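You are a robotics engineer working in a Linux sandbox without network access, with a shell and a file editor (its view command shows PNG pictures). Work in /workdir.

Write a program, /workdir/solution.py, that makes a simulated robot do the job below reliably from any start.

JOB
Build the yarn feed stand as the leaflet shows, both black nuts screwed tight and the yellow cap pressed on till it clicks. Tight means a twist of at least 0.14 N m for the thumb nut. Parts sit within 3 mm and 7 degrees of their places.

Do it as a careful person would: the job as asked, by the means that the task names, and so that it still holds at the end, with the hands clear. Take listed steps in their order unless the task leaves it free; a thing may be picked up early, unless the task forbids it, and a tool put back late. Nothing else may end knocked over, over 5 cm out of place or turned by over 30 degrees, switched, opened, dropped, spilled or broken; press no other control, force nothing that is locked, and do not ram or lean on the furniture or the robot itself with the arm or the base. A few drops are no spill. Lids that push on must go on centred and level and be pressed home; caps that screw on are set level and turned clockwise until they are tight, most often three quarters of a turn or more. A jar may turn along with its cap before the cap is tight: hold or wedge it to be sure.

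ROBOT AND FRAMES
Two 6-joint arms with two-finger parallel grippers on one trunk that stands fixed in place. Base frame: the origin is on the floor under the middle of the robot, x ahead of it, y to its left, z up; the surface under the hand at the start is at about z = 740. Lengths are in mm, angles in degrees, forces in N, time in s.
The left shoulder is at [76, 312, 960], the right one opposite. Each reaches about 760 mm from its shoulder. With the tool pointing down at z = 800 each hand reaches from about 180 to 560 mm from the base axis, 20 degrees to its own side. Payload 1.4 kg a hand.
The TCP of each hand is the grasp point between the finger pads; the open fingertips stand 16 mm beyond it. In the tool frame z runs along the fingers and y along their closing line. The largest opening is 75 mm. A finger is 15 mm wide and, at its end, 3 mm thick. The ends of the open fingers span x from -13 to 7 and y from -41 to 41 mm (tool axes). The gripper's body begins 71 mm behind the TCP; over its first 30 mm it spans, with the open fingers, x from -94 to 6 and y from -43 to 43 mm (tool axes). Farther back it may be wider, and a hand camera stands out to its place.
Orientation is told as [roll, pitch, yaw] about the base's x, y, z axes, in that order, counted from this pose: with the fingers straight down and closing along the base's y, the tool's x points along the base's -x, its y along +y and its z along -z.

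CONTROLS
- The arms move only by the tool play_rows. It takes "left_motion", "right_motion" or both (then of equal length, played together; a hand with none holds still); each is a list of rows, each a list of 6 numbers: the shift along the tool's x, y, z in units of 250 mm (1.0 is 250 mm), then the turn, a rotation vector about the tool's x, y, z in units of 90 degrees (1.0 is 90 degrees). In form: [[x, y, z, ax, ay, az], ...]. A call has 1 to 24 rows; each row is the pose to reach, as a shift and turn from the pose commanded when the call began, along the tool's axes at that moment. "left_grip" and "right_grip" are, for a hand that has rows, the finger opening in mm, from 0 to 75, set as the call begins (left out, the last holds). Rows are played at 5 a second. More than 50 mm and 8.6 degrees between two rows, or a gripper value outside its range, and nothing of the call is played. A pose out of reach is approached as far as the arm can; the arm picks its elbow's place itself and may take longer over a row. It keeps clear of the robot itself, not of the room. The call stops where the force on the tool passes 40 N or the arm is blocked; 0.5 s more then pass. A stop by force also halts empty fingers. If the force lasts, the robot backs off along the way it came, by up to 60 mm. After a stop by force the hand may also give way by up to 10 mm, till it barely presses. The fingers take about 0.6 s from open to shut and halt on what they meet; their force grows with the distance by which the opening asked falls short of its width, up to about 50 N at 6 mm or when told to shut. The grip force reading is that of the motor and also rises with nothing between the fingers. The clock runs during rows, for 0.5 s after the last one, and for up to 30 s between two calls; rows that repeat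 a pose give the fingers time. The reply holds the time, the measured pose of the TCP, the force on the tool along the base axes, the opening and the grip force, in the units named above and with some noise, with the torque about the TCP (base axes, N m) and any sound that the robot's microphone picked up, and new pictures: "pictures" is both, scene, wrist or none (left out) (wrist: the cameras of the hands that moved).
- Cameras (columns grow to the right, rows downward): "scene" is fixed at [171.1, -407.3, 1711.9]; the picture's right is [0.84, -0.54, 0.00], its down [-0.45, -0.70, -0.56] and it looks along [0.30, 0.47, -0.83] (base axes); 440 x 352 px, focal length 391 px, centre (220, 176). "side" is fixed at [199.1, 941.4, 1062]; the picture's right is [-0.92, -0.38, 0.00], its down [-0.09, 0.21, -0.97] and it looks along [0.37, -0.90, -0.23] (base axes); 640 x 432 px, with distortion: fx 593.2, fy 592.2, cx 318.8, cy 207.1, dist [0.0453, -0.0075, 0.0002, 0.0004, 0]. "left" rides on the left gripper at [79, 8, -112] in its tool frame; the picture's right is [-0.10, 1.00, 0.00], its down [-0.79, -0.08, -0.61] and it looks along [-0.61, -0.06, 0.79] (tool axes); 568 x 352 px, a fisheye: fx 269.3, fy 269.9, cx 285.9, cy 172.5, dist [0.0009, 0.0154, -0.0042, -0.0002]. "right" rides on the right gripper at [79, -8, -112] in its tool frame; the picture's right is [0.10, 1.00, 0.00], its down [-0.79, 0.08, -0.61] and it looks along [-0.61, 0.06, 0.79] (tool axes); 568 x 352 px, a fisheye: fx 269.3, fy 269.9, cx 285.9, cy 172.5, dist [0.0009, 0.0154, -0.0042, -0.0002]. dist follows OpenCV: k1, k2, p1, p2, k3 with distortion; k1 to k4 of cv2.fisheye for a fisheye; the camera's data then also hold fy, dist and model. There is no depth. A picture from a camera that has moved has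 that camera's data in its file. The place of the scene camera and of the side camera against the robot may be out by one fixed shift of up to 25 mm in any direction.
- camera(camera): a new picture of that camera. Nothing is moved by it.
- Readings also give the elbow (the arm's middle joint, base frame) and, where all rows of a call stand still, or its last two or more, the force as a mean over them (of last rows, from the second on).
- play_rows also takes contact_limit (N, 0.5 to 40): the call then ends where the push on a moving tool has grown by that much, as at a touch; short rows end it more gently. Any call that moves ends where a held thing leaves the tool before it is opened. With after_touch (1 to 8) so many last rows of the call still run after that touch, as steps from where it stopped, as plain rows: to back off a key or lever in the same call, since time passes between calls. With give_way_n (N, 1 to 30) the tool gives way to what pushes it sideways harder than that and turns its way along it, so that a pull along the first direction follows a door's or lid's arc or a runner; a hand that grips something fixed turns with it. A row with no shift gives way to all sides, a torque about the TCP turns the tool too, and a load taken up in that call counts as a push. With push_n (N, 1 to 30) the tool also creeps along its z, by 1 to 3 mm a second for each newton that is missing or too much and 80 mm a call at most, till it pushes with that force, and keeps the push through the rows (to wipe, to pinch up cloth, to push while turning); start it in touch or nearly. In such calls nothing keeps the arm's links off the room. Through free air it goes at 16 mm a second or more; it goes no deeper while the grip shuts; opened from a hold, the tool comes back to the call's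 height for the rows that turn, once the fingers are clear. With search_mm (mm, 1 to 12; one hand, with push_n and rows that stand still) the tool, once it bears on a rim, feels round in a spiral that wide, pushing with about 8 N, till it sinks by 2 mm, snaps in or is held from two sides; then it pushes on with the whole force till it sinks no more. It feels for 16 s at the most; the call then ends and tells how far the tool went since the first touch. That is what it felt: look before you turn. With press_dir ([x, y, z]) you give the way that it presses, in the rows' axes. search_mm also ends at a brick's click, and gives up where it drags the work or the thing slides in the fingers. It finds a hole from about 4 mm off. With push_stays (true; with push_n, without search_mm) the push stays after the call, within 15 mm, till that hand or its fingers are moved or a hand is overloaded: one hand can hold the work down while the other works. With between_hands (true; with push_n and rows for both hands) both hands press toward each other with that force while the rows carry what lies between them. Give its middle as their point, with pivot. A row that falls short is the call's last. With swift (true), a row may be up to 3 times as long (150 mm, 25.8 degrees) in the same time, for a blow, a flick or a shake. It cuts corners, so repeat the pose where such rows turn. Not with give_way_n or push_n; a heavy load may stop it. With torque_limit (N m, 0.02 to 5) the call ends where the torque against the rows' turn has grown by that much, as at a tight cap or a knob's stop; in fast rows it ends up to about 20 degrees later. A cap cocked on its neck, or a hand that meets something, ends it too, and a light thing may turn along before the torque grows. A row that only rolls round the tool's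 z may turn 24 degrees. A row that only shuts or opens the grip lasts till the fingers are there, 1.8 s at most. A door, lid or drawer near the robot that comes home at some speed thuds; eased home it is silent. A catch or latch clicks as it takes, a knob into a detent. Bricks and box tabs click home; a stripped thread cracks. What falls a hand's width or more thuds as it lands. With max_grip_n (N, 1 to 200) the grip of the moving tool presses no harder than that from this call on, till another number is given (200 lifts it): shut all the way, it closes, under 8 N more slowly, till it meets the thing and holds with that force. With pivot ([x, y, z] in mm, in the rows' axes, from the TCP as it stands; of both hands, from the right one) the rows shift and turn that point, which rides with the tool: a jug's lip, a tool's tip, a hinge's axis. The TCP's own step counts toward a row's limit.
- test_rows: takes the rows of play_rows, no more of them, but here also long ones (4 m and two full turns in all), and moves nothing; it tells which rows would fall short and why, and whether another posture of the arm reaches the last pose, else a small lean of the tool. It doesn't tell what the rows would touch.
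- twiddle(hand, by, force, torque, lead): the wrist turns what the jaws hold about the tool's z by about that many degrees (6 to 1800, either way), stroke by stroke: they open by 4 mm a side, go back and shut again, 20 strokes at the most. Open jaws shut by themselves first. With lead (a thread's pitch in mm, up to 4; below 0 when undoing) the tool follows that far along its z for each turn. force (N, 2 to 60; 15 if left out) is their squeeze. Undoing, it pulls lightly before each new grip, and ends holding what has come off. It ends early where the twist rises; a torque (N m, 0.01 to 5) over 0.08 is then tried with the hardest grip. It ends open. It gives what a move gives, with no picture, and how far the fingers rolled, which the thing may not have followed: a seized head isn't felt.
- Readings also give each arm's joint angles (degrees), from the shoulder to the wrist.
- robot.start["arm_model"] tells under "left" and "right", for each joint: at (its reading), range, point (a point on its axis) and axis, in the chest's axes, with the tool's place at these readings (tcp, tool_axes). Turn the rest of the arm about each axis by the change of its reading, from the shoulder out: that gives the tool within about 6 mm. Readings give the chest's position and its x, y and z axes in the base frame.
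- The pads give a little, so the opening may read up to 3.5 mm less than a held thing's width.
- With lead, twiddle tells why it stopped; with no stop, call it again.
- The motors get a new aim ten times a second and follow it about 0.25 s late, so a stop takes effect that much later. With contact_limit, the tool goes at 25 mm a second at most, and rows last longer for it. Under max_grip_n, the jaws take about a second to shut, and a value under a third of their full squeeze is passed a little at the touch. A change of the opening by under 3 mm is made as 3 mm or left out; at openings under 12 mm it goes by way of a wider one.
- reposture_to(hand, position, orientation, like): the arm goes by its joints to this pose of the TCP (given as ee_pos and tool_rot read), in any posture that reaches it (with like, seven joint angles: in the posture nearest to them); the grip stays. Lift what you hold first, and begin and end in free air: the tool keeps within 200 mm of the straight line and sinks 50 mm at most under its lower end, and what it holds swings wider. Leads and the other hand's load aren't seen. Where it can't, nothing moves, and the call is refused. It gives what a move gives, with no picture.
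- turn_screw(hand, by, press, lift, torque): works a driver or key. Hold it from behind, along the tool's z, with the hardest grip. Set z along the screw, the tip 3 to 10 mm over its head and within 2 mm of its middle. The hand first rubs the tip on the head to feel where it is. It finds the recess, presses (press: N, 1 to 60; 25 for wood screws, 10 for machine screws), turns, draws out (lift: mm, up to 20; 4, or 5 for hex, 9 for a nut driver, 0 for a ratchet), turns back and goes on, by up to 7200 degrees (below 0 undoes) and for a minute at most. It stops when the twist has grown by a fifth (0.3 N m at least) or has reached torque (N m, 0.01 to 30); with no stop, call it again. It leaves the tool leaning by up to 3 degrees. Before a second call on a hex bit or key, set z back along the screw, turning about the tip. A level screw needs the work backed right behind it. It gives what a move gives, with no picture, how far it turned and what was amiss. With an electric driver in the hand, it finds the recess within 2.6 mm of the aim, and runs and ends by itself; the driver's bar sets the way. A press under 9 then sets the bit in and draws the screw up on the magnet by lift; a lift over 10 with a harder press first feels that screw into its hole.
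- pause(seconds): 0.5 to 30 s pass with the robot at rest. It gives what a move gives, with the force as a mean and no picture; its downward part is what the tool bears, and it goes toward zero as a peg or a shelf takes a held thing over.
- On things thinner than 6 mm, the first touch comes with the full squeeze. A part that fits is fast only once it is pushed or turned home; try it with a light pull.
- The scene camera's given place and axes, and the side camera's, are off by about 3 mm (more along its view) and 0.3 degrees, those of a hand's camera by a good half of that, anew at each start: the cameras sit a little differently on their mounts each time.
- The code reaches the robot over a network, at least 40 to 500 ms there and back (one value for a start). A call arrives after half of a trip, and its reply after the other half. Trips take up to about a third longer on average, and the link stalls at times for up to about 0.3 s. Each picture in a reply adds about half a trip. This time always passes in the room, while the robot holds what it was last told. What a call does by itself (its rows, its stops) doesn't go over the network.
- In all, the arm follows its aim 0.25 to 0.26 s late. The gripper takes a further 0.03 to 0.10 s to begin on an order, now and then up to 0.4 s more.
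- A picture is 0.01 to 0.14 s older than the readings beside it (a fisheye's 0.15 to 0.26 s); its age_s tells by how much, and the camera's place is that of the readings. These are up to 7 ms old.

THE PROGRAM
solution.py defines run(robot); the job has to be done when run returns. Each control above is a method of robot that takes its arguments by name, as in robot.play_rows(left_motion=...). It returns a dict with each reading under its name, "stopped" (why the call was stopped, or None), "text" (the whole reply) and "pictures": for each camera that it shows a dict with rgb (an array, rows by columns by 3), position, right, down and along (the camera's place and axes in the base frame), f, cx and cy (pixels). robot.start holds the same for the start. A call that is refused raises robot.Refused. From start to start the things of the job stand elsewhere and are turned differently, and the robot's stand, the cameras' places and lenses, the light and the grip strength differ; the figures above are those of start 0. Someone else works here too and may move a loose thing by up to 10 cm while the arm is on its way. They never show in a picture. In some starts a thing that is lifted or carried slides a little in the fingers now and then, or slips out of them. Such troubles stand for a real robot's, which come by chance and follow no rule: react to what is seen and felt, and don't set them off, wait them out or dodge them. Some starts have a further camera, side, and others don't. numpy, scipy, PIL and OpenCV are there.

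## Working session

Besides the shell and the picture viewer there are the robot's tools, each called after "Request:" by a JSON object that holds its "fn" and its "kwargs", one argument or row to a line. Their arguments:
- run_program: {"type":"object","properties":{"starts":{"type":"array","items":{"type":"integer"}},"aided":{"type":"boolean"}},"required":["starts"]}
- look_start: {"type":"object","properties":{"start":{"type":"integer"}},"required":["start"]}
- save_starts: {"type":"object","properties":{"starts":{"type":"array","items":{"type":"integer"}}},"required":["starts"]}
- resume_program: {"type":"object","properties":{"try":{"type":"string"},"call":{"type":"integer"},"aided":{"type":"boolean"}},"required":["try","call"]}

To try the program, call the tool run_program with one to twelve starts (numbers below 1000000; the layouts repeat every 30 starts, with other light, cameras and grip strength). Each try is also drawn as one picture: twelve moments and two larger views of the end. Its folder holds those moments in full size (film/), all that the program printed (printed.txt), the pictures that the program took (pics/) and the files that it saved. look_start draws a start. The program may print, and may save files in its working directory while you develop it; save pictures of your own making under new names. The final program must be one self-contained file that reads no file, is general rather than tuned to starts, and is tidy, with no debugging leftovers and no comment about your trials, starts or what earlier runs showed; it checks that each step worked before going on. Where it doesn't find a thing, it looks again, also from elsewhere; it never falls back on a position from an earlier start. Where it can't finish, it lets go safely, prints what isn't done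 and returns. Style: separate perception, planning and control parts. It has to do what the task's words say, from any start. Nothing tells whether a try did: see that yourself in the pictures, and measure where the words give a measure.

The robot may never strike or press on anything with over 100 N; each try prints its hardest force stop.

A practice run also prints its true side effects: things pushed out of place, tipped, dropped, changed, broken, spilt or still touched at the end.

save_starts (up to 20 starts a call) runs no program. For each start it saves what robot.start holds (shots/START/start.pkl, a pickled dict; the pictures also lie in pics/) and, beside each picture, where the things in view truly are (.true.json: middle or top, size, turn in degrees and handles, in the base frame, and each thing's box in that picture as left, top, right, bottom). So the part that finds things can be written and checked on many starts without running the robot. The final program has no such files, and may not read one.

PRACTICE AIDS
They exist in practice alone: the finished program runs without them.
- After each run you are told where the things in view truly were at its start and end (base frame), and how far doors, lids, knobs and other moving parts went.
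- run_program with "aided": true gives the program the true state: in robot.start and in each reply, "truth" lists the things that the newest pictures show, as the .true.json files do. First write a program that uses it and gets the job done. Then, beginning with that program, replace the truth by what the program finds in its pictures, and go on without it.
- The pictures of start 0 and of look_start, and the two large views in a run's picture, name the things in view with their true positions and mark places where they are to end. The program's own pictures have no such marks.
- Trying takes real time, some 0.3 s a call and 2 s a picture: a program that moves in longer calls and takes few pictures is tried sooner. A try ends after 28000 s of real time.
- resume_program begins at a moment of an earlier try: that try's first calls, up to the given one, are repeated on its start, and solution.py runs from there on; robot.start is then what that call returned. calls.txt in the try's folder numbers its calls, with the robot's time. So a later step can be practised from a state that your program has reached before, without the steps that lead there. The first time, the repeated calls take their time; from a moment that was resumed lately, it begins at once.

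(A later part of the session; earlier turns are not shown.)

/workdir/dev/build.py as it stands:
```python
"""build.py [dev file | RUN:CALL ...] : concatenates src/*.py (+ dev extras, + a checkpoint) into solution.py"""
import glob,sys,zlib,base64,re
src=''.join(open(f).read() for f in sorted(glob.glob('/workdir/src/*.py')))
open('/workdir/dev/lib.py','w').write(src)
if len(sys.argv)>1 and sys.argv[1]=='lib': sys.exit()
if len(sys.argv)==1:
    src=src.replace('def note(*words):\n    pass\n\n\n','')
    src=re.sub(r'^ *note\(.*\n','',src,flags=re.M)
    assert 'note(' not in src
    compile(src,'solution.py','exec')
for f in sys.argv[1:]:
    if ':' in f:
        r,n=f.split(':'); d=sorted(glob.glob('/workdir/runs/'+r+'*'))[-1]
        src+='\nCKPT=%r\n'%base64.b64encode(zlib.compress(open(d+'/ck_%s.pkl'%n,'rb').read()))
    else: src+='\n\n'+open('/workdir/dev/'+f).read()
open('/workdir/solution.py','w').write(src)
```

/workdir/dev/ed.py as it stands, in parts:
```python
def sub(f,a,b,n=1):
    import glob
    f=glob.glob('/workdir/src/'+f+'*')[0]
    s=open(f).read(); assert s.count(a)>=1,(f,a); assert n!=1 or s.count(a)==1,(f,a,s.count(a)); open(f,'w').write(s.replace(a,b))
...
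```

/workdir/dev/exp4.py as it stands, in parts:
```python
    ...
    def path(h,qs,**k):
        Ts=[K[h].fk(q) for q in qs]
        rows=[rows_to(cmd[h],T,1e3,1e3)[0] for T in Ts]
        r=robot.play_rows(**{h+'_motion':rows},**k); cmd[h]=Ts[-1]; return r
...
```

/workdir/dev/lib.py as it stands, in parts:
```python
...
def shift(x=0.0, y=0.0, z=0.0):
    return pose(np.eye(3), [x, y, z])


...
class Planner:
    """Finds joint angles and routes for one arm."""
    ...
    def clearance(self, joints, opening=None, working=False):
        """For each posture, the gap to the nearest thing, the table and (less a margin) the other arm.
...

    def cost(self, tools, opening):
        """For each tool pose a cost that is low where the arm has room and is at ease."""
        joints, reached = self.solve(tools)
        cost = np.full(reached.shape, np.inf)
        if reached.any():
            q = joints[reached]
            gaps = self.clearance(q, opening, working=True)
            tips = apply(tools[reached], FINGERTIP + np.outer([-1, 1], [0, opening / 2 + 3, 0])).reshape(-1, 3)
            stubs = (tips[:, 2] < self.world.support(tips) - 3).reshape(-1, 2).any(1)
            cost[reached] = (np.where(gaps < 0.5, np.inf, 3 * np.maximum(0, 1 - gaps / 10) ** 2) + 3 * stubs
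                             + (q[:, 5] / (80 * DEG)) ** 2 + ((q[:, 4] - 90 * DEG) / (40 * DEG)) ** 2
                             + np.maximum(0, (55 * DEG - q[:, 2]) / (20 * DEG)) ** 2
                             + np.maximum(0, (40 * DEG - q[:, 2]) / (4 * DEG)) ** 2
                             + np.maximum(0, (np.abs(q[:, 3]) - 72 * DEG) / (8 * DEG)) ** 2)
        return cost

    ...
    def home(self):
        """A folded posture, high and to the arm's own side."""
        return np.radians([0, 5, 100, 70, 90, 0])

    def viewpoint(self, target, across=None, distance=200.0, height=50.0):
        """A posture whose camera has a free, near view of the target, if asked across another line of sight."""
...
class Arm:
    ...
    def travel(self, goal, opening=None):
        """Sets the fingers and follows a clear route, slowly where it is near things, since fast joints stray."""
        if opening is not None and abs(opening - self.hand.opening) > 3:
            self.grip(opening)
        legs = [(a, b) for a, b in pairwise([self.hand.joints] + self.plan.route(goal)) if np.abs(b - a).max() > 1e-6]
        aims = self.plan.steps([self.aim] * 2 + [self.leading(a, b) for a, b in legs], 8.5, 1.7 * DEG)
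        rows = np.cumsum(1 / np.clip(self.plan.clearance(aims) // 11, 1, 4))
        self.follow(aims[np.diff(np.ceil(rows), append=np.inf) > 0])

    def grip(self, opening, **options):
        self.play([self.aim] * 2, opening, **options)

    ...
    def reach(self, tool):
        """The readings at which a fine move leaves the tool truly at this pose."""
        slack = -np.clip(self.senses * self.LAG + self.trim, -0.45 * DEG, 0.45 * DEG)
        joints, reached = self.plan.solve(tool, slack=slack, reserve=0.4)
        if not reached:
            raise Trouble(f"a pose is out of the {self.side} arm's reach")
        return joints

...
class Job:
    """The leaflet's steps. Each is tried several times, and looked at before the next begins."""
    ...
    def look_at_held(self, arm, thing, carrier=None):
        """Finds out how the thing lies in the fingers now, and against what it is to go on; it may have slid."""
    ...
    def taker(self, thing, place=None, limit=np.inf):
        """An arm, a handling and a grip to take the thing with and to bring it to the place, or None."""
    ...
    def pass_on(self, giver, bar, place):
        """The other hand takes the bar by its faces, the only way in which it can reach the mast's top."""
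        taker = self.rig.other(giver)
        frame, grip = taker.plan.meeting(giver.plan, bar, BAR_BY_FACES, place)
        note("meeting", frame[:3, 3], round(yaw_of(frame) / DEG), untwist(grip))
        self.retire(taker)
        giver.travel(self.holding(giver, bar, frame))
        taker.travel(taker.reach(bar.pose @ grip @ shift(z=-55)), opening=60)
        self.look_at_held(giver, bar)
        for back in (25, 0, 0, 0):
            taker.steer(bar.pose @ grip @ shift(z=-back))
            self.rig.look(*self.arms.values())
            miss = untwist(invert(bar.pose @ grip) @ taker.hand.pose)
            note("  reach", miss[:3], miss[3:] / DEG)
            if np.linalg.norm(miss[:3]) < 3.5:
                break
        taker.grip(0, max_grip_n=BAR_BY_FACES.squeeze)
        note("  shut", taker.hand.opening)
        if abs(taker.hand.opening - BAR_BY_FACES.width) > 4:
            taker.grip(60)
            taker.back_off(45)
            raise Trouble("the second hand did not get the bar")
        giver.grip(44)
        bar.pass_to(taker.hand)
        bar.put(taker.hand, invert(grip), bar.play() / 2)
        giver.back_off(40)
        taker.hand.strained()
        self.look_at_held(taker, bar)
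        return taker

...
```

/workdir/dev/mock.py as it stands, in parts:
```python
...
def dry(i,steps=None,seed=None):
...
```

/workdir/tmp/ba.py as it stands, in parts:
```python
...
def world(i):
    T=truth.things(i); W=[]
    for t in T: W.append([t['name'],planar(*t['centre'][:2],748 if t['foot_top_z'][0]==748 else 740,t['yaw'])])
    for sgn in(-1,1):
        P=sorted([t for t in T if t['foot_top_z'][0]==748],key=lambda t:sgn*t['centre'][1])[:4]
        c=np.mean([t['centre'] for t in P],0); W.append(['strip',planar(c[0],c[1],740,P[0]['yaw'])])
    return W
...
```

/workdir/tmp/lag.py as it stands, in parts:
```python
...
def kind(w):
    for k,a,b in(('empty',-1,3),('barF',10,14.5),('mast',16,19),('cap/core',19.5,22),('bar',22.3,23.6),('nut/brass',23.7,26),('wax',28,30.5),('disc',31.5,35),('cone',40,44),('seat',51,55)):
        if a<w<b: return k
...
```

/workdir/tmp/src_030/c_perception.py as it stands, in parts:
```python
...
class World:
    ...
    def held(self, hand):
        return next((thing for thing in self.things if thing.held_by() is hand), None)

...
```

View /workdir/tmp/m.png

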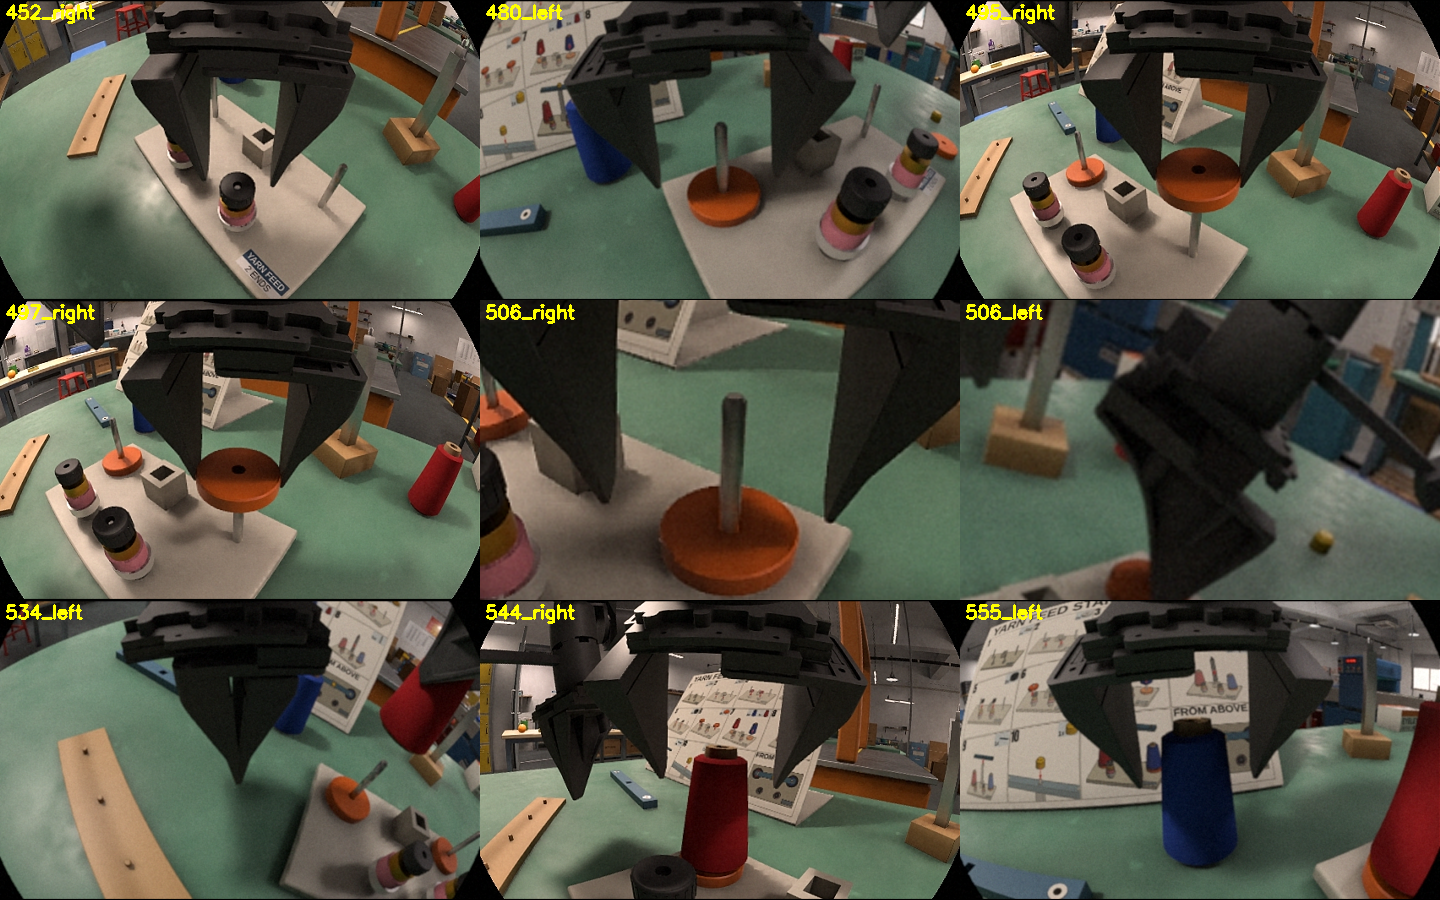

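```bash
cd /workdir && python3 - <<'E'
import sys; sys.path.insert(0,'dev')
from ed import *
sub('e','''        if opening is not None and abs(opening - self.hand.opening) > 3:
            self.grip(opening)
''','''        if opening is not None and abs(opening - self.hand.opening) > 3:
            if self.plan.in_fingers_way(opening):
                self.travel(self.plan.home())
            self.grip(opening)
''')
sub('d','''    def cost(self, tools, opening):
''','''    def in_fingers_way(self, opening):
        """Whether the empty fingers, where they are now, could meet something on their way to this opening."""
        gaps = [self.clearance(self.hand.joints[None], width) for width in np.linspace(self.hand.opening, opening, 9)]
        return np.min(gaps) < 8 and not self.world.held(self.hand)

    def cost(self, tools, opening):
''')
sub('f','''        taker.travel(taker.reach(bar.pose @ grip @ shift(z=-55)), opening=60)
        self.look_at_held(giver, bar)
''','''        taker.travel(taker.reach(bar.pose @ grip @ shift(z=-55)), opening=60)
        self.look_at_held(giver, bar)
        if taker.hand.opening < 50:  # it has been away, with its fingers shut, for a better view
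            taker.travel(taker.reach(bar.pose @ grip @ shift(z=-55)), opening=60)
''')
E
sed -n 360,700p src/c_perception.py
```

```text
        return pixels[0], (pixels[1:] - pixels[0]) * 1e4

    def blur(self, cov):
        """By how many pixels the edges are uncertain."""
        flow = self.flow(self.edges[:, :3])[1]
        return np.sqrt(np.einsum("ink,ij,jnk->n", flow, cov, flow).mean())

    def sighted(self, sway):
        """Takes in that the shape's middle is on its line of sight to within so many mm."""
        pixel = self.flow(self.shape.centre[None])[1][:, 0].T
        noise = (sway * self.view.focal[0] / np.linalg.norm(apply(self.frame, self.shape.centre))) ** 2 * np.eye(2)
        self.cov = self.cov - self.cov @ pixel.T @ np.linalg.solve(pixel @ self.cov @ pixel.T + noise, pixel @ self.cov)

    def fit(self):
        self.search()
        self.refine()
        return self

    def visible(self):
        return self.length > 25 and len(self.edges) >= 12

    def search(self):
        """Narrows down the pose by drawing from its uncertainty and keeping the best draws."""
        cov, precision = self.cov, np.linalg.inv(self.cov + spread(0.3, 0.2 * DEG))
        for _ in range(7):
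            if not self.visible() or (blur := self.blur(cov)) < 1.0:
                return
            values, vectors = np.linalg.eigh(cov)
            draws = RANDOM.normal(size=(1500 if blur > 4 else 500, 6)) * np.sqrt(np.abs(values)) @ vectors.T * 1.3
            draws[0] = 0
            away = draws + untwist(invert(self.prior) @ self.frame)
            merit = self.merit(draws, 3.0 if blur > 6 else 1.5 if blur > 2 else 1.0)
            best = draws[np.argsort(0.006 * (away @ precision * away).sum(1) - merit)[:12]]
            self.frame = self.frame @ twist(best[:2].mean(0))
            cov = 0.7 * np.cov(best.T) + 0.1 * cov
            self.render()

    def merit(self, draws, blur):
        def pixels(points):
            centre, flow = self.flow(points)
            return self.view.index(centre + np.tensordot(draws, flow, 1))

        some = slice(None, None, len(self.edges) // 250 + 1)
        _, normals, lengths = (part[some] for part in self.outline())
        direction = np.round(np.arctan2(normals[:, 1], normals[:, 0]) * 8 / np.pi).astype(int) % 8
        merit = self.view.edge_maps(blur)[(direction, *pixels(self.edges[some, :3]))] @ lengths / lengths.sum()
        for points, weight in ((self.inside, 0.4), (self.around, -0.3)):
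            if self.shape.colour and len(points) > 8:
                merit += weight * self.view.colour(self.shape.colour)[pixels(points[:70])].mean(1)
        return merit

    def refine(self):
        """Fits the edges to a fraction of a pixel and rates the result."""
        for reach in (2.0, 1.5, 1.0, 1.0):
            if not self.visible():
                return
            pixels, normals, lengths = self.outline()
            offsets, contrast = self.view.find_edges(pixels, normals, reach)
            slope = np.einsum("ink,nk->ni", self.flow(self.edges[:, :3])[1], normals)
            clear = np.clip((contrast - 0.025) / 0.1, 0, 1)
            weights = lengths / 4 * clear / (1 + (offsets / (0.45 * reach)) ** 2) / 0.4 ** 2
            information, pull = slope.T @ (slope * weights[:, None]), slope.T @ (weights * offsets)
            to_prior = untwist(invert(self.frame) @ self.prior)
            step = np.linalg.solve(np.eye(6) + self.cov @ information, self.cov @ pull + to_prior)
            self.measured = self.frame @ twist(step), np.linalg.solve(
                information + np.diag(np.repeat([1e-3, 1.0], 3)), pull - information @ step)
            self.frame = self.frame @ twist(step)
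        self.information = np.linalg.solve(np.eye(6) + information @ self.model_error(), information)
        away = untwist(invert(self.prior) @ self.frame) + self.measured[1]
        self.surprise = away @ np.linalg.solve(np.eye(6) + self.information @ self.cov, self.information @ away)
        met = lengths * ((np.abs(offsets - slope @ step) < 0.8) & (contrast > 0.045))
        across = self.edges[:, 3:5] ** 2 / (self.edges[:, 3:] ** 2).sum(1, keepdims=True)
        self.edge_share, self.least_share = met.sum() / lengths.sum(), (met @ across / (lengths @ across + 3)).min()
        self.colour_share, around = (self.coloured(points) for points in (self.inside, self.around))
        self.contrast = self.colour_share - around

    def coloured(self, points):
        if not self.shape.colour or len(points) < 4:
            return 0.5
        return self.view.colour(self.shape.colour)[self.view.index(self.view.project(apply(self.frame, points)))].mean()

    def model_error(self):
        """What slightly wrong sizes and edges make of the pose, however many samples there are."""
        middle = self.edges[:, :3].mean(0)
        sight = middle - invert(self.frame)[:3, 3]
        slip = 0.07 + 0.1 * np.linalg.norm(sight) / self.view.focal[0]
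        share = 1.3 * slip / np.sqrt(((self.edges[:, :3] - middle) ** 2).sum(1).mean())
        cov = spread(slip, share)
        cov[:3, :3] += np.outer(sight, sight) * share ** 2
        carry = adjoint(shift(*middle))
        return carry @ cov @ carry.T

    def confirmed(self):
        return (self.visible() and self.surprise < 40 and self.edge_share > 0.45
                and self.edge_share + self.colour_share / 2 > 0.75)

    def doubtful(self):
        return self.length > 90 and self.exposure > 0.3 and (self.edge_share < 0.72 or self.surprise > 25)

    def absent(self):
        return self.length > 55 and self.exposure > 0.7 and self.edge_share < 0.4 and self.colour_share < 0.15

    def convincing(self):
        needed = 0.78 if self.shape.size < 45 else 0.66
        return (self.length > 55 and self.exposure > 0.55 and self.edge_share > needed and self.least_share > 0.45
                and self.contrast > 0.4 and self.on_table())

    def on_table(self):
        """Whether the bare ground round the foot has the table's colour; this rules out printed likenesses."""
        frame = self.view.hand.camera @ self.frame
        foot = apply(frame, 1.2 * self.shape.around - 0.2 * self.shape.centre)
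        foot = apply(invert(frame), foot * [1, 1, 0] + self.shape.ground(frame) * UP)
        pixels = self.view.project(apply(self.frame, foot))
        bare = self.view.shows(pixels) & (self.first_hits(foot)[2] < 0)
        return bare.mean() < 0.25 or self.view.colour("table")[self.view.index(pixels[bare])].mean() > 0.35


class World:
    """All things and both hands, kept up to date from the hand cameras' pictures."""

    def __init__(self, start):
        self.belief = Belief()
        self.hands = {side: Hand(self.belief, start, side) for side in ("left", "right")}
        self.things = [Thing(self.belief, kind) for kind, count in KIT.items() for _ in range(count)]
        self.one("mast").last_seat = self.one("block"), shift(z=MAST_IN_BLOCK), None

    def all(self, kind):
        return [thing for thing in self.things if thing.kind == kind]

    def one(self, kind):
        return self.all(kind)[0]

    def standing(self):
        return [thing for thing in self.things if thing.known and not thing.held_by()]

    def held(self, hand):
        return next((thing for thing in self.things if thing.held_by() is hand), None)

    def solids(self, without=()):
        """The known things' solids as (frame, solid)."""
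        frames = [(thing.pose, thing) for thing in self.things if thing.known and thing not in without]
        return [(frame, solid) for frame, thing in frames for solid in thing.shape.solids]

    def room_round(self, thing, frames):
        """The gap between a thing at each of these poses and all others."""
        points = apply(frames, thing.shape.inside)
        return np.min([solid.distance(apply(invert(frame), points)).min(-1)
                       for frame, solid in self.solids([thing])], axis=0)

    def relation(self, thing, hand):
        """The thing's pose in the hand's camera, and that pose's slope in the state."""
        frame = thing.pose
        return invert(hand.camera) @ frame, adjoint(invert(frame)) @ (thing.slope() - hand.camera_slope())

    def match(self, thing, view, play=0.0):
        frame, slope = self.relation(thing, view.hand)
        solids = self.solids([thing]) + [pair for hand in self.hands.values() for pair in hand.solids()]
        camera = view.hand.camera
        others = [(invert(place) @ camera, solid) for place, solid in solids]
        sight = apply(frame, thing.shape.centre)
        sight_line = sight / np.linalg.norm(sight)
        others = [(back, solid) for back, solid in others
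                  if np.linalg.norm(np.cross(solid.centre - back[:3, 3], back[:3, :3] @ sight_line))
                  < solid.radius + 1.3 * thing.shape.size + 30]
        return Match(view, thing.shape, frame, slope @ self.belief.cov @ slope.T + play, others)

    def accept(self, thing, match):
        fitted, rest = match.measured

        def predict():
            frame, slope = self.relation(thing, match.view.hand)
            return slope, untwist(invert(frame) @ fitted) + rest

        self.belief.fuse(predict, match.information)

    def rematch(self, thing, match):
        """Tries whether the thing fits clearly better if it has shifted, and if so takes that in."""
        play = thing.play()
        wider = self.match(thing, match.view, play).fit()
        better = wider.confirmed() and wider.edge_share > max(0.7, match.edge_share + 0.15 * (match.surprise < 40))
        if better:
            thing.loosen(play)
            self.accept(thing, wider)
        return better

    def track(self, thing, views, may_shift=True):
        """Updates a known thing. Gives True if it is seen, False if it should have been, else None."""
        seen = None
        for view in views:
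            match = self.match(thing, view).fit()
            if may_shift and not thing.seated and match.doubtful() and self.rematch(thing, match):
                self.track(thing, [other for other in views if other is not view], may_shift=False)
                return True
            if match.confirmed():
                self.accept(thing, match)
                seen = True
                if thing.only_from is not None and np.linalg.norm(view.hand.camera[:3, 3] - thing.only_from) > 60:
                    thing.only_from = None if match.convincing() else thing.only_from
            elif not seen and match.visible() and match.exposure > 0.5:
                seen = False
                if may_shift and thing.loose() and match.absent():
                    thing.lose()
                    break
        return seen

    @staticmethod
    def in_sight(thing, view):
        points = apply(invert(view.hand.camera) @ thing.pose, thing.shape.inside)
        return view.shows(view.project(points)).mean() > 0.1 and np.linalg.norm(points, axis=1).min() < 650

    def support(self, places):
        """Height of the surface at these places: the table, a strip or the base plate."""
        heights = np.full(len(places), TABLE_Z)
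        for thing in self.all("strip") + self.all("base"):
            if thing.known:
                slab = thing.shape.solids[0]
                over = (np.abs(apply(invert(thing.pose), places)[:, :2]) < slab.corners.max(0)[:2]).all(1)
                heights[over] = TABLE_Z + slab.corners[:, 2].max()
        return heights

    def candidates(self, shape, posture, view, loose):
        """Poses at which the view has the shape's colour inside its outline and not round it."""
        def rate(frames, count):
            seen = invert(camera) @ frames @ posture
            inside, around = (colour[view.index(view.project(apply(seen, points[:count])))].mean(1)
                              for points in (shape.inside, shape.around))
            return inside - around

        colour, camera, period = view.colour(shape.colour), view.hand.camera, shape.yaw_period(posture)
        pixels = np.argwhere(colour > 0.6)[:, ::-1]
        rays = view.rays(pixels) @ camera[:3, :3].T
        rays = rays[(rays[:, 2] < -0.3) & view.shows(pixels)]
        if len(rays) < 15:
            return []
        rays = rays[RANDOM.integers(len(rays), size=5000)]
        yaws, points = RANDOM.uniform(0, period, len(rays)), apply(posture, RANDOM.choice(shape.inside, len(rays)))
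        points, heights = (rotation(np.outer(yaws, UP)) @ points[..., None])[..., 0], TABLE_Z
        for _ in range(2):
            places = camera[:3, 3] + rays * ((heights + points[:, 2] - camera[2, 3]) / rays[:, 2])[:, None] - points
            heights = self.support(places) if loose else heights
        frames = upright(places, yaws)[(places[:, 0] > 150) & (places[:, 0] < 880) & (np.abs(places[:, 1]) < 600)]
        merit, found = rate(frames, 40), []
        while len(found) < 6 and len(merit) and merit.max() > 0.2:
            best = first = frames[merit.argmax()]
            for scale in (0.2, 0.1, 0.05):
                steps = RANDOM.normal(0, scale, (150, 3)) * [shape.size, shape.size, 1.5 * bool(period)]
                tries = best @ upright(steps * [1, 1, 0], steps[:, 2])
                best = tries[rate(tries, 120).argmax()]
            found.append(best @ posture)
            for frame in (first, best):
                near = np.linalg.norm(frames[:, :3, 3] - frame[:3, 3], axis=1) < max(12, 0.4 * shape.size)
                merit[near & (frames[:, :3, 0] @ frame[:3, 0] > (0 if period > np.pi else -2))] = 0
        return found

    def free(self, thing, frame):
        """Whether the thing would stand clear of all known things there."""
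        points = apply(frame, thing.shape.inside)
        return all((solid.distance(apply(invert(place), points)) < 0).mean() < 0.1
                   for place, solid in self.solids([other for other in self.things if thing in (other, other.parent)]))

    def discover(self, thing, view):
        """Looks all over the view for a thing whose place is not known; a lost one may lean or have toppled."""
        shape, rated, guesses = thing.shape, [], []
        for posture in shape.postures[:1 if thing.last_seen is None else None]:
            for frame in self.candidates(shape, posture, view, thing.kind not in FIXTURES):
                guesses.append((frame, shape.sliding(frame, 60, 7 * DEG), 0.04 * toppled(frame)))
                if thing.last_seen is not None and thing.kind not in FIXTURES and not toppled(frame):
                    guesses.append((shift(z=3) @ frame, guesses[-1][1] + shape.leaning(), 0.08))
        for frame, cov, handicap in guesses:
            thing.put(None, frame, cov)
            match = self.match(thing, view)
            match.sighted(2 + shape.size / 18)
            for _ in range(2):
                if match.fit().contrast < 0.4 or match.edge_share > 0.85:
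                    break
            if match.convincing() and self.free(thing, view.hand.camera @ match.frame):
                rated.append((match.edge_share + match.contrast / 2 - handicap, frame, cov, match))
        thing.known = False
        if rated:
            _, frame, cov, match = max(rated, key=lambda entry: entry[0])
            thing.put(None, frame, cov)
            thing.only_from = view.hand.camera[:3, 3] if shape.size < 100 else None
            self.accept(thing, match)
        return thing.known

    def discover_in_seat(self, thing, view):
        """Looks for a thing on or in what has last carried it. The mast starts in its block."""
        if thing.last_seat and thing.last_seat[0].known:
            carrier, local, place = thing.last_seat
            thing.put(carrier, local, spread(0.3, DEG))
            if thing.last_seen is not None:
                match = self.match(thing, view, thing.play()).fit()
                thing.known = match.confirmed() and match.length > 3 * thing.shape.size and match.edge_share > 0.75
                if thing.known:
                    thing.place = place
                    thing.loosen(thing.play())
                    self.accept(thing, match)
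        return thing.known

    def relocate(self, fixture, view):
        """A fixture that does not show where it stood may have been moved; if it is not found, it stays."""
        frame, state = fixture.local, (self.belief.mean.copy(), self.belief.cov.copy())
        found = self.discover(fixture, view)
        if not found:
            fixture.local, fixture.known, (self.belief.mean, self.belief.cov) = frame, True, state
        return found

    def survey(self, views):
        """Tracks what is known and looks for the rest. Tells for each thing what tracking has given."""
        seen = {thing: self.track(thing, [view for view in views if self.in_sight(thing, view)])
                for thing in self.things if thing.known}
        for view in views:
            for thing in seen:
                if thing.kind in FIXTURES and seen[thing] is False:
                    seen[thing] = self.relocate(thing, view)
            seen.update(dict.fromkeys(self.discover_all(view), True))
        return seen

    def discover_all(self, view):
        """Looks for the missing things, first for what the parts may lie on; gives those found."""
        missing = [thing for thing in self.things if not thing.known]
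        for kind in KIT:
            for thing in self.all(kind):
                if not (thing.known or self.discover_in_seat(thing, view)
                        or thing.shape.colour and self.discover(thing, view)):
                    break
        return [thing for thing in missing if thing.known]
```

```bash
cd /workdir && cat dev/harness.py dev/exp12.py; grep -h "TROUBLE.*blocked" runs/02[3-9]*/notes.txt | cut -c1-130 | head; grep -l "TROUBLE.*blocked" runs/02[3-9]*/notes.txt
```

```text
import pickle,time,os,traceback,io,zlib,base64
np.set_printoptions(precision=2,suppress=True,linewidth=200)
CUR=[None]; RIG=[None]; TRACE={}; _NF=[]
def note(*w):
    if not _NF: _NF.append(open('notes.txt','w'))
    print('[%d %.0f]'%(CUR[0].n,CUR[0].t),*w,file=_NF[0],flush=True)
class Logged:
    def __init__(s,robot): s.r=robot; s.start=robot.start; s.log=[]; s.Refused=robot.Refused; s.n=0; s.t=0; s.first=0
    def __getattr__(s,name):
        if name.startswith('__') or name=='r': raise AttributeError(name)
        def f(**k):
            r=getattr(s.r,name)(**k); s.n=getattr(s.r,'at',None) if REPLAY else s.n+1; s.log.append((name,k,r)); s.t=r.get('time_s',s.t)
            RANDOM.bit_generator.state=np.random.default_rng(s.n).bit_generator.state
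            if r.get('stopped'): note('STOPPED',r['stopped'][:70])
            if r.get('heard'): note('HEARD',r['heard'])
            for l in r['text'].split('\n'):
                if 'out of reach' in l: note('SHORT',l)
            return r
        return f
    def save(s): pickle.dump((s.start,s.log),open('log.pkl','wb')); open('first.txt','w').write(str(s.first))
REPLAY=False
def run(robot):
    robot=Logged(robot); CUR[0]=robot
    try: experiment(robot)
    except Exception: print(traceback.format_exc()[-600:]); note('CRASH',traceback.format_exc())
    if not REPLAY: robot.save()
_read=Rig.read
def _rd(self,reply): _read(self,reply); RIG[0]=self
Rig.read=_rd
_lose=Thing.lose
def _ls(self): note('LOST',self.kind,self.pose[:3,3].round()); _lose(self)
Thing.lose=_ls
_disc=World.discover
def _dc(self,thing,view,*a,**k):
    r=_disc(self,thing,view,*a,**k)
    if r and CUR[0].n>12: note('FOUND',thing.kind,thing.pose[:3,3].round())
    return r
World.discover=_dc
_rem=World.rematch
def _rm(self,thing,match):
    b=thing.pose; r=_rem(self,thing,match)
    if r: note('shifted',match.view.hand.side,thing.kind,(untwist(invert(b)@thing.pose)*[1,1,1,57,57,57]).round(1),'%.2f %.0f'%(match.edge_share,match.surprise))
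    return r
World.rematch=_rm
class _Pk(pickle.Pickler):
    def persistent_id(s,o):
        if isinstance(o,type) and globals().get(o.__name__) is o: return ('c',o.__name__)
        if isinstance(o,Logged): return ('r',0)
        if isinstance(o,Shape): return ('s',[k for k,v in SHAPES.items() if v is o][0])
class _Un(pickle.Unpickler):
    def persistent_load(s,p): return globals()[p[1]] if p[0]=='c' else CUR[0] if p[0]=='r' else SHAPES[p[1]]
def checkpoint(job,name=''):
    if not REPLAY: _Pk(open('ck_%d.pkl'%CUR[0].n,'wb')).dump((CUR[0].n,job,RANDOM.bit_generator.state))
    note('checkpoint',name)
CKPT=None
def restore():
    n,job,RANDOM.bit_generator.state=_Un(io.BytesIO(zlib.decompress(base64.b64decode(CKPT)))).load(); CUR[0].n=CUR[0].first=n; return job
if 'Job' in globals():
    _eng=Job.engage
    def _en(self,arm,thing,*a,**k):
        if thing.kind in('guide bar','cap'): checkpoint(self,thing.kind+' held')
        return _eng(self,arm,thing,*a,**k)
    Job.engage=_en
STEPS=range(15)
_co=Job.carry_out
def _carry(self,kind,side,place,fit): checkpoint(self,kind+' '+side); return _co(self,kind,side,place,fit)
Job.carry_out=_carry
_init=Trouble.__init__
def _ti(self,*a): note('TROUBLE',*a); _init(self,*a)
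Trouble.__init__=_ti
def experiment(robot):
    if CKPT: j=restore()
    else:
        j=Job(robot); j.survey(); j.steps=[j.steps[i] for i in STEPS]
    try:
        while j.steps:
            j.carry_out(*j.steps[0]); j.steps.pop(0)
        note('DONE')
    except Trouble as t: print('GAVE UP',t)
    j.leave()
[489 1171] TROUBLE the right arm did not finish a move: stopped in row 10 (right hand): the arm was blocked; the commanded pose is
[455 1238] TROUBLE the right arm did not finish a move: stopped in row 5 (right hand): the arm was blocked; the commanded pose is 
[509 1186] TROUBLE the right arm did not finish a move: stopped in row 8 (right hand): the arm was blocked; the commanded pose is 
[521 1205] TROUBLE the right arm did not finish a move: stopped in row 8 (right hand): the arm was blocked; the commanded pose is 
[447 1130] TROUBLE the right arm did not finish a move: stopped in row 5 (right hand): the arm was blocked; the commanded pose is 
[507 1272] TROUBLE the right arm did not finish a move: stopped in row 4 (right hand): the arm was blocked; the commanded pose is 
[513 1281] TROUBLE the right arm did not finish a move: stopped in row 5 (right hand): the arm was blocked; the commanded pose is 
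[445 1121] TROUBLE the right arm did not finish a move: stopped in row 8 (right hand): the arm was blocked; the commanded pose is 
[613 1479] TROUBLE the right arm did not finish a move: stopped in row 8 (right hand): the arm was blocked; the commanded pose is 
runs/023_start66/notes.txt
runs/023_start77/notes.txt
runs/024_start126/notes.txt
runs/024_start129/notes.txt
runs/025_start186/notes.txt
runs/029_start264/notes.txt
```

```bash
cd /workdir && python3 dev/build.py lib && cat >> dev/lib.py <<'E'

_ifw=Planner.in_fingers_way
def _w(self,o):
    r=_ifw(self,o)
    if r: print('  fingers blocked',self.hand.side,round(self.hand.opening),'->',round(o))
    return r
Planner.in_fingers_way=_w
E
timeout 570 python3 dev/mock.py 0 3 8 9 14 18 24 2>&1 | tail -30; python3 dev/build.py lib
```

```text
3 sim 929 cpu 25 [] ['pass_on 3(67,8)']
```

```bash
cd /workdir && cat dev/mock.py | head -90; timeout 200 python3 dev/mock.py -v 3 2>&1 | grep -n -i -A6 "meeting" | cut -c1-160
```

```text
"""kinematic dry run of the whole job from the truths: mock.py [-m SEED] [-s steps] layouts"""
import os,sys
os.environ['OMP_NUM_THREADS']=os.environ['OPENBLAS_NUM_THREADS']='1'
sys.path.insert(0,'/workdir/dev'); sys.path.insert(0,'/workdir/tmp')
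import lib,time,traceback
from lib import *
from t2 import setup
lib.checkpoint=lambda *a:None
V='-v' in sys.argv
def note(*w):
    if V: print(*w)
lib.note=note
JOB=[None]; STAT={}
def play(self,aims,opening=None,**k):
    q=self.hand.joints
    for a in aims: q=np.clip(q,a-self.lag(q),a+self.lag(q))
    STAT['t']+=len(aims)*.2+.8
    self.aim=np.array(aims[-1]); w=self.hand.opening
    if opening is not None:
        w=opening; tip=apply(self.hand.pose,(0,0,6))
        if opening==0:
            for t in JOB[0].world.things:
                if t.known and t.kind not in FIXTURES and t.shape.solids[0].distance(apply(invert(t.pose),tip))<(8 if t.kind in('cap','thumb nut','cone seat') or toppled(t.pose) else 2):
                    w=12.9 if t.kind=='guide bar' and abs(self.hand.pose[2,1])>.7 else handling_of(t).width
                if t.known and t.kind.endswith('cone') and t.shape.solids[1].distance(apply(invert(t.pose),apply(self.hand.pose,(5,0,11))))<0: w=22
        if k.get('max_grip_n')==200: JOB[0].rig.clicks+=0
    self.hand.joints,self.hand.opening=q,w; self.hand.slack=np.clip(q-self.aim,-.45*DEG,.45*DEG)
    JOB[0].rig.clicks+=1
    return None
Arm.play=play
Arm.read=lambda s,r:s.__dict__.update(force=np.zeros(3),torque=np.zeros(3))
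Rig.look=lambda self,*a:{t:True for t in self.world.things if t.known}
Thing.doubt=lambda s,o:0.
Thing.centred_in=lambda s,h:None
Hand.touches=lambda *a:None
Job.tighten=lambda *a:True
_turn=getattr(Job,"turn",None)
Job.turn=lambda self,*a:(_turn(self,*a),a[1][2,3]<TABLE_Z+61.2)[1]
_route=Planner.route
def route(self,goal,*a,**k):
    start=self.hand.joints
    try: c=_route(self,goal,*a,**k)
    except Trouble:
        if V: print('start',start/DEG,'goal',goal/DEG,self.clearance(np.array([start,goal])))
        STAT['fail']=(self,goal); raise
    g=self.clearance(self.steps([start,*c],12,4*DEG)); ends=self.clearance(np.array([start,goal]))
    if g.min()<min(ends.min(),12)-3: STAT['tight'].append('%s %.0f(%.0f,%.0f)'%(sys._getframe(2).f_code.co_name,g.min(),*ends))
    return c
Planner.route=route
def dry(i,steps=None,seed=None):
    j=JOB[0]=setup(i); out=[]; t0=time.time(); STAT.update(t=0,tight=[])
    for a in j.arms.values(): a.hand.joints=a.aim=a.plan.home()
    rng=np.random.default_rng(seed)
    for n,(kind,side,place,fit) in enumerate(j.steps):
        c=[t for t in j.world.all(kind) if t.loose()]
        if not c: out.append('no '+kind); continue
        th=max(c,key=lambda t:t.pose[1,3]*j.arms[side].plan.outward)
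        if steps and n not in steps: j.lodge(th,place,place.rest); continue
        if seed is not None and kind!='mast':
            for _ in range(200):
                a=rng.uniform(0,7); f=shift(*(rng.uniform(40,100)*np.array([np.cos(a),np.sin(a)])))@th.pose@upright([0,0,0],rng.uniform(-.5,.5))
                f[2,3]=j.world.support(f[None,:3,3])[0]
                if j.world.room_round(th,f[None]@shift(z=2.1))[0]>(12 if f[2,3]==TABLE_Z else 2.5) and f[0,3]<760: th.local=f; break
        at=th.pose[:3,3].round()
        try: fit(th,place)
        except Trouble as e:
            out.append('%d %s: %s [%s]'%(n,at[:2],e,'>'.join(f.name for f in traceback.extract_tb(e.__traceback__)[2:-1])))
            if V: raise
            j.lodge(th,place,place.rest)
            for a in j.arms.values(): a.hand.joints=a.aim=a.plan.home()
    if out or STAT['tight'] or V: print(i,'sim %.0f cpu %.0f'%(STAT['t'],time.time()-t0),out,STAT['tight'],flush=True)
if __name__=='__main__':
    a=[x for x in sys.argv[1:] if x!='-v']; seed=steps=None
    while a and a[0][0]=='-':
        if a[0]=='-m': seed=int(a[1])
        else: steps=list(map(int,a[1].split(',')))
        a=a[2:]
    for i in map(int,a) if a else range(30): dry(i,steps,None if seed is None else seed+i)
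220:meeting [420. 180. 950.] 120 [54.66  2.42  6.45 -0.66  1.82 -1.82]
221-held guide bar True True [15.79 -2.6   6.84] 23.8 0.0
222-  reach [ -0.     0.18 -25.  ] [-0.    0.    0.05]
223-  reach [-0.   0.3 -0. ] [-0.02  0.    0.06]
224-  shut 12.9
225-held guide bar True True [ 43.43   6.45 -33.28] 12.9 0.0
226-held guide bar True True [ 43.43   6.45 -33.28] 12.9 0.0
```

```bash
cd /workdir && cat > tmp/fw.py <<'E'
import sys; sys.argv=['x']; sys.path.insert(0,'/workdir/dev')
import mock
from mock import *
_c=Job.confirm
def c(self,arm,thing,place,**k):
    _c(self,arm,thing,place,**k)
    q=arm.hand.joints[None]
    print(thing.kind[:6],'%.0f'%min(arm.plan.clearance(q,w)[0] for w in np.linspace(arm.hand.opening,0,9)),int(arm.plan.in_fingers_way(0)),end=' | ')
    arm.travel(arm.plan.viewpoint(np.array([700,-240*-arm.plan.outward,740.]),height=170,distance=300),opening=0)
Job.confirm=c
for i in (8,14): dry(i); print()
E
timeout 500 python3 tmp/fw.py 2>&1 | tail; python3 dev/build.py harness.py exp12.py
```

```text
tensio -5 1 | tensio -3 1 | wax ri -3 1 | wax ri -2 1 | brass  -2 1 | brass  0 1 | thumb  20 0 | thumb  18 0 | cone s -5 1 | cone s -4 1 | red co -9 1 | blue c -9 1 | mast 1 1 | guide  17 0 | cap 15 0 | 
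tensio -5 1 | tensio -2 1 | wax ri -3 1 | wax ri -1 1 | brass  -2 1 | brass  2 1 | thumb  20 0 | thumb  18 0 | cone s 4 1 | cone s -4 1 | red co -8 1 | blue c -8 1 | mast -0 1 | guide  13 0 | cap 15 0 | 
```

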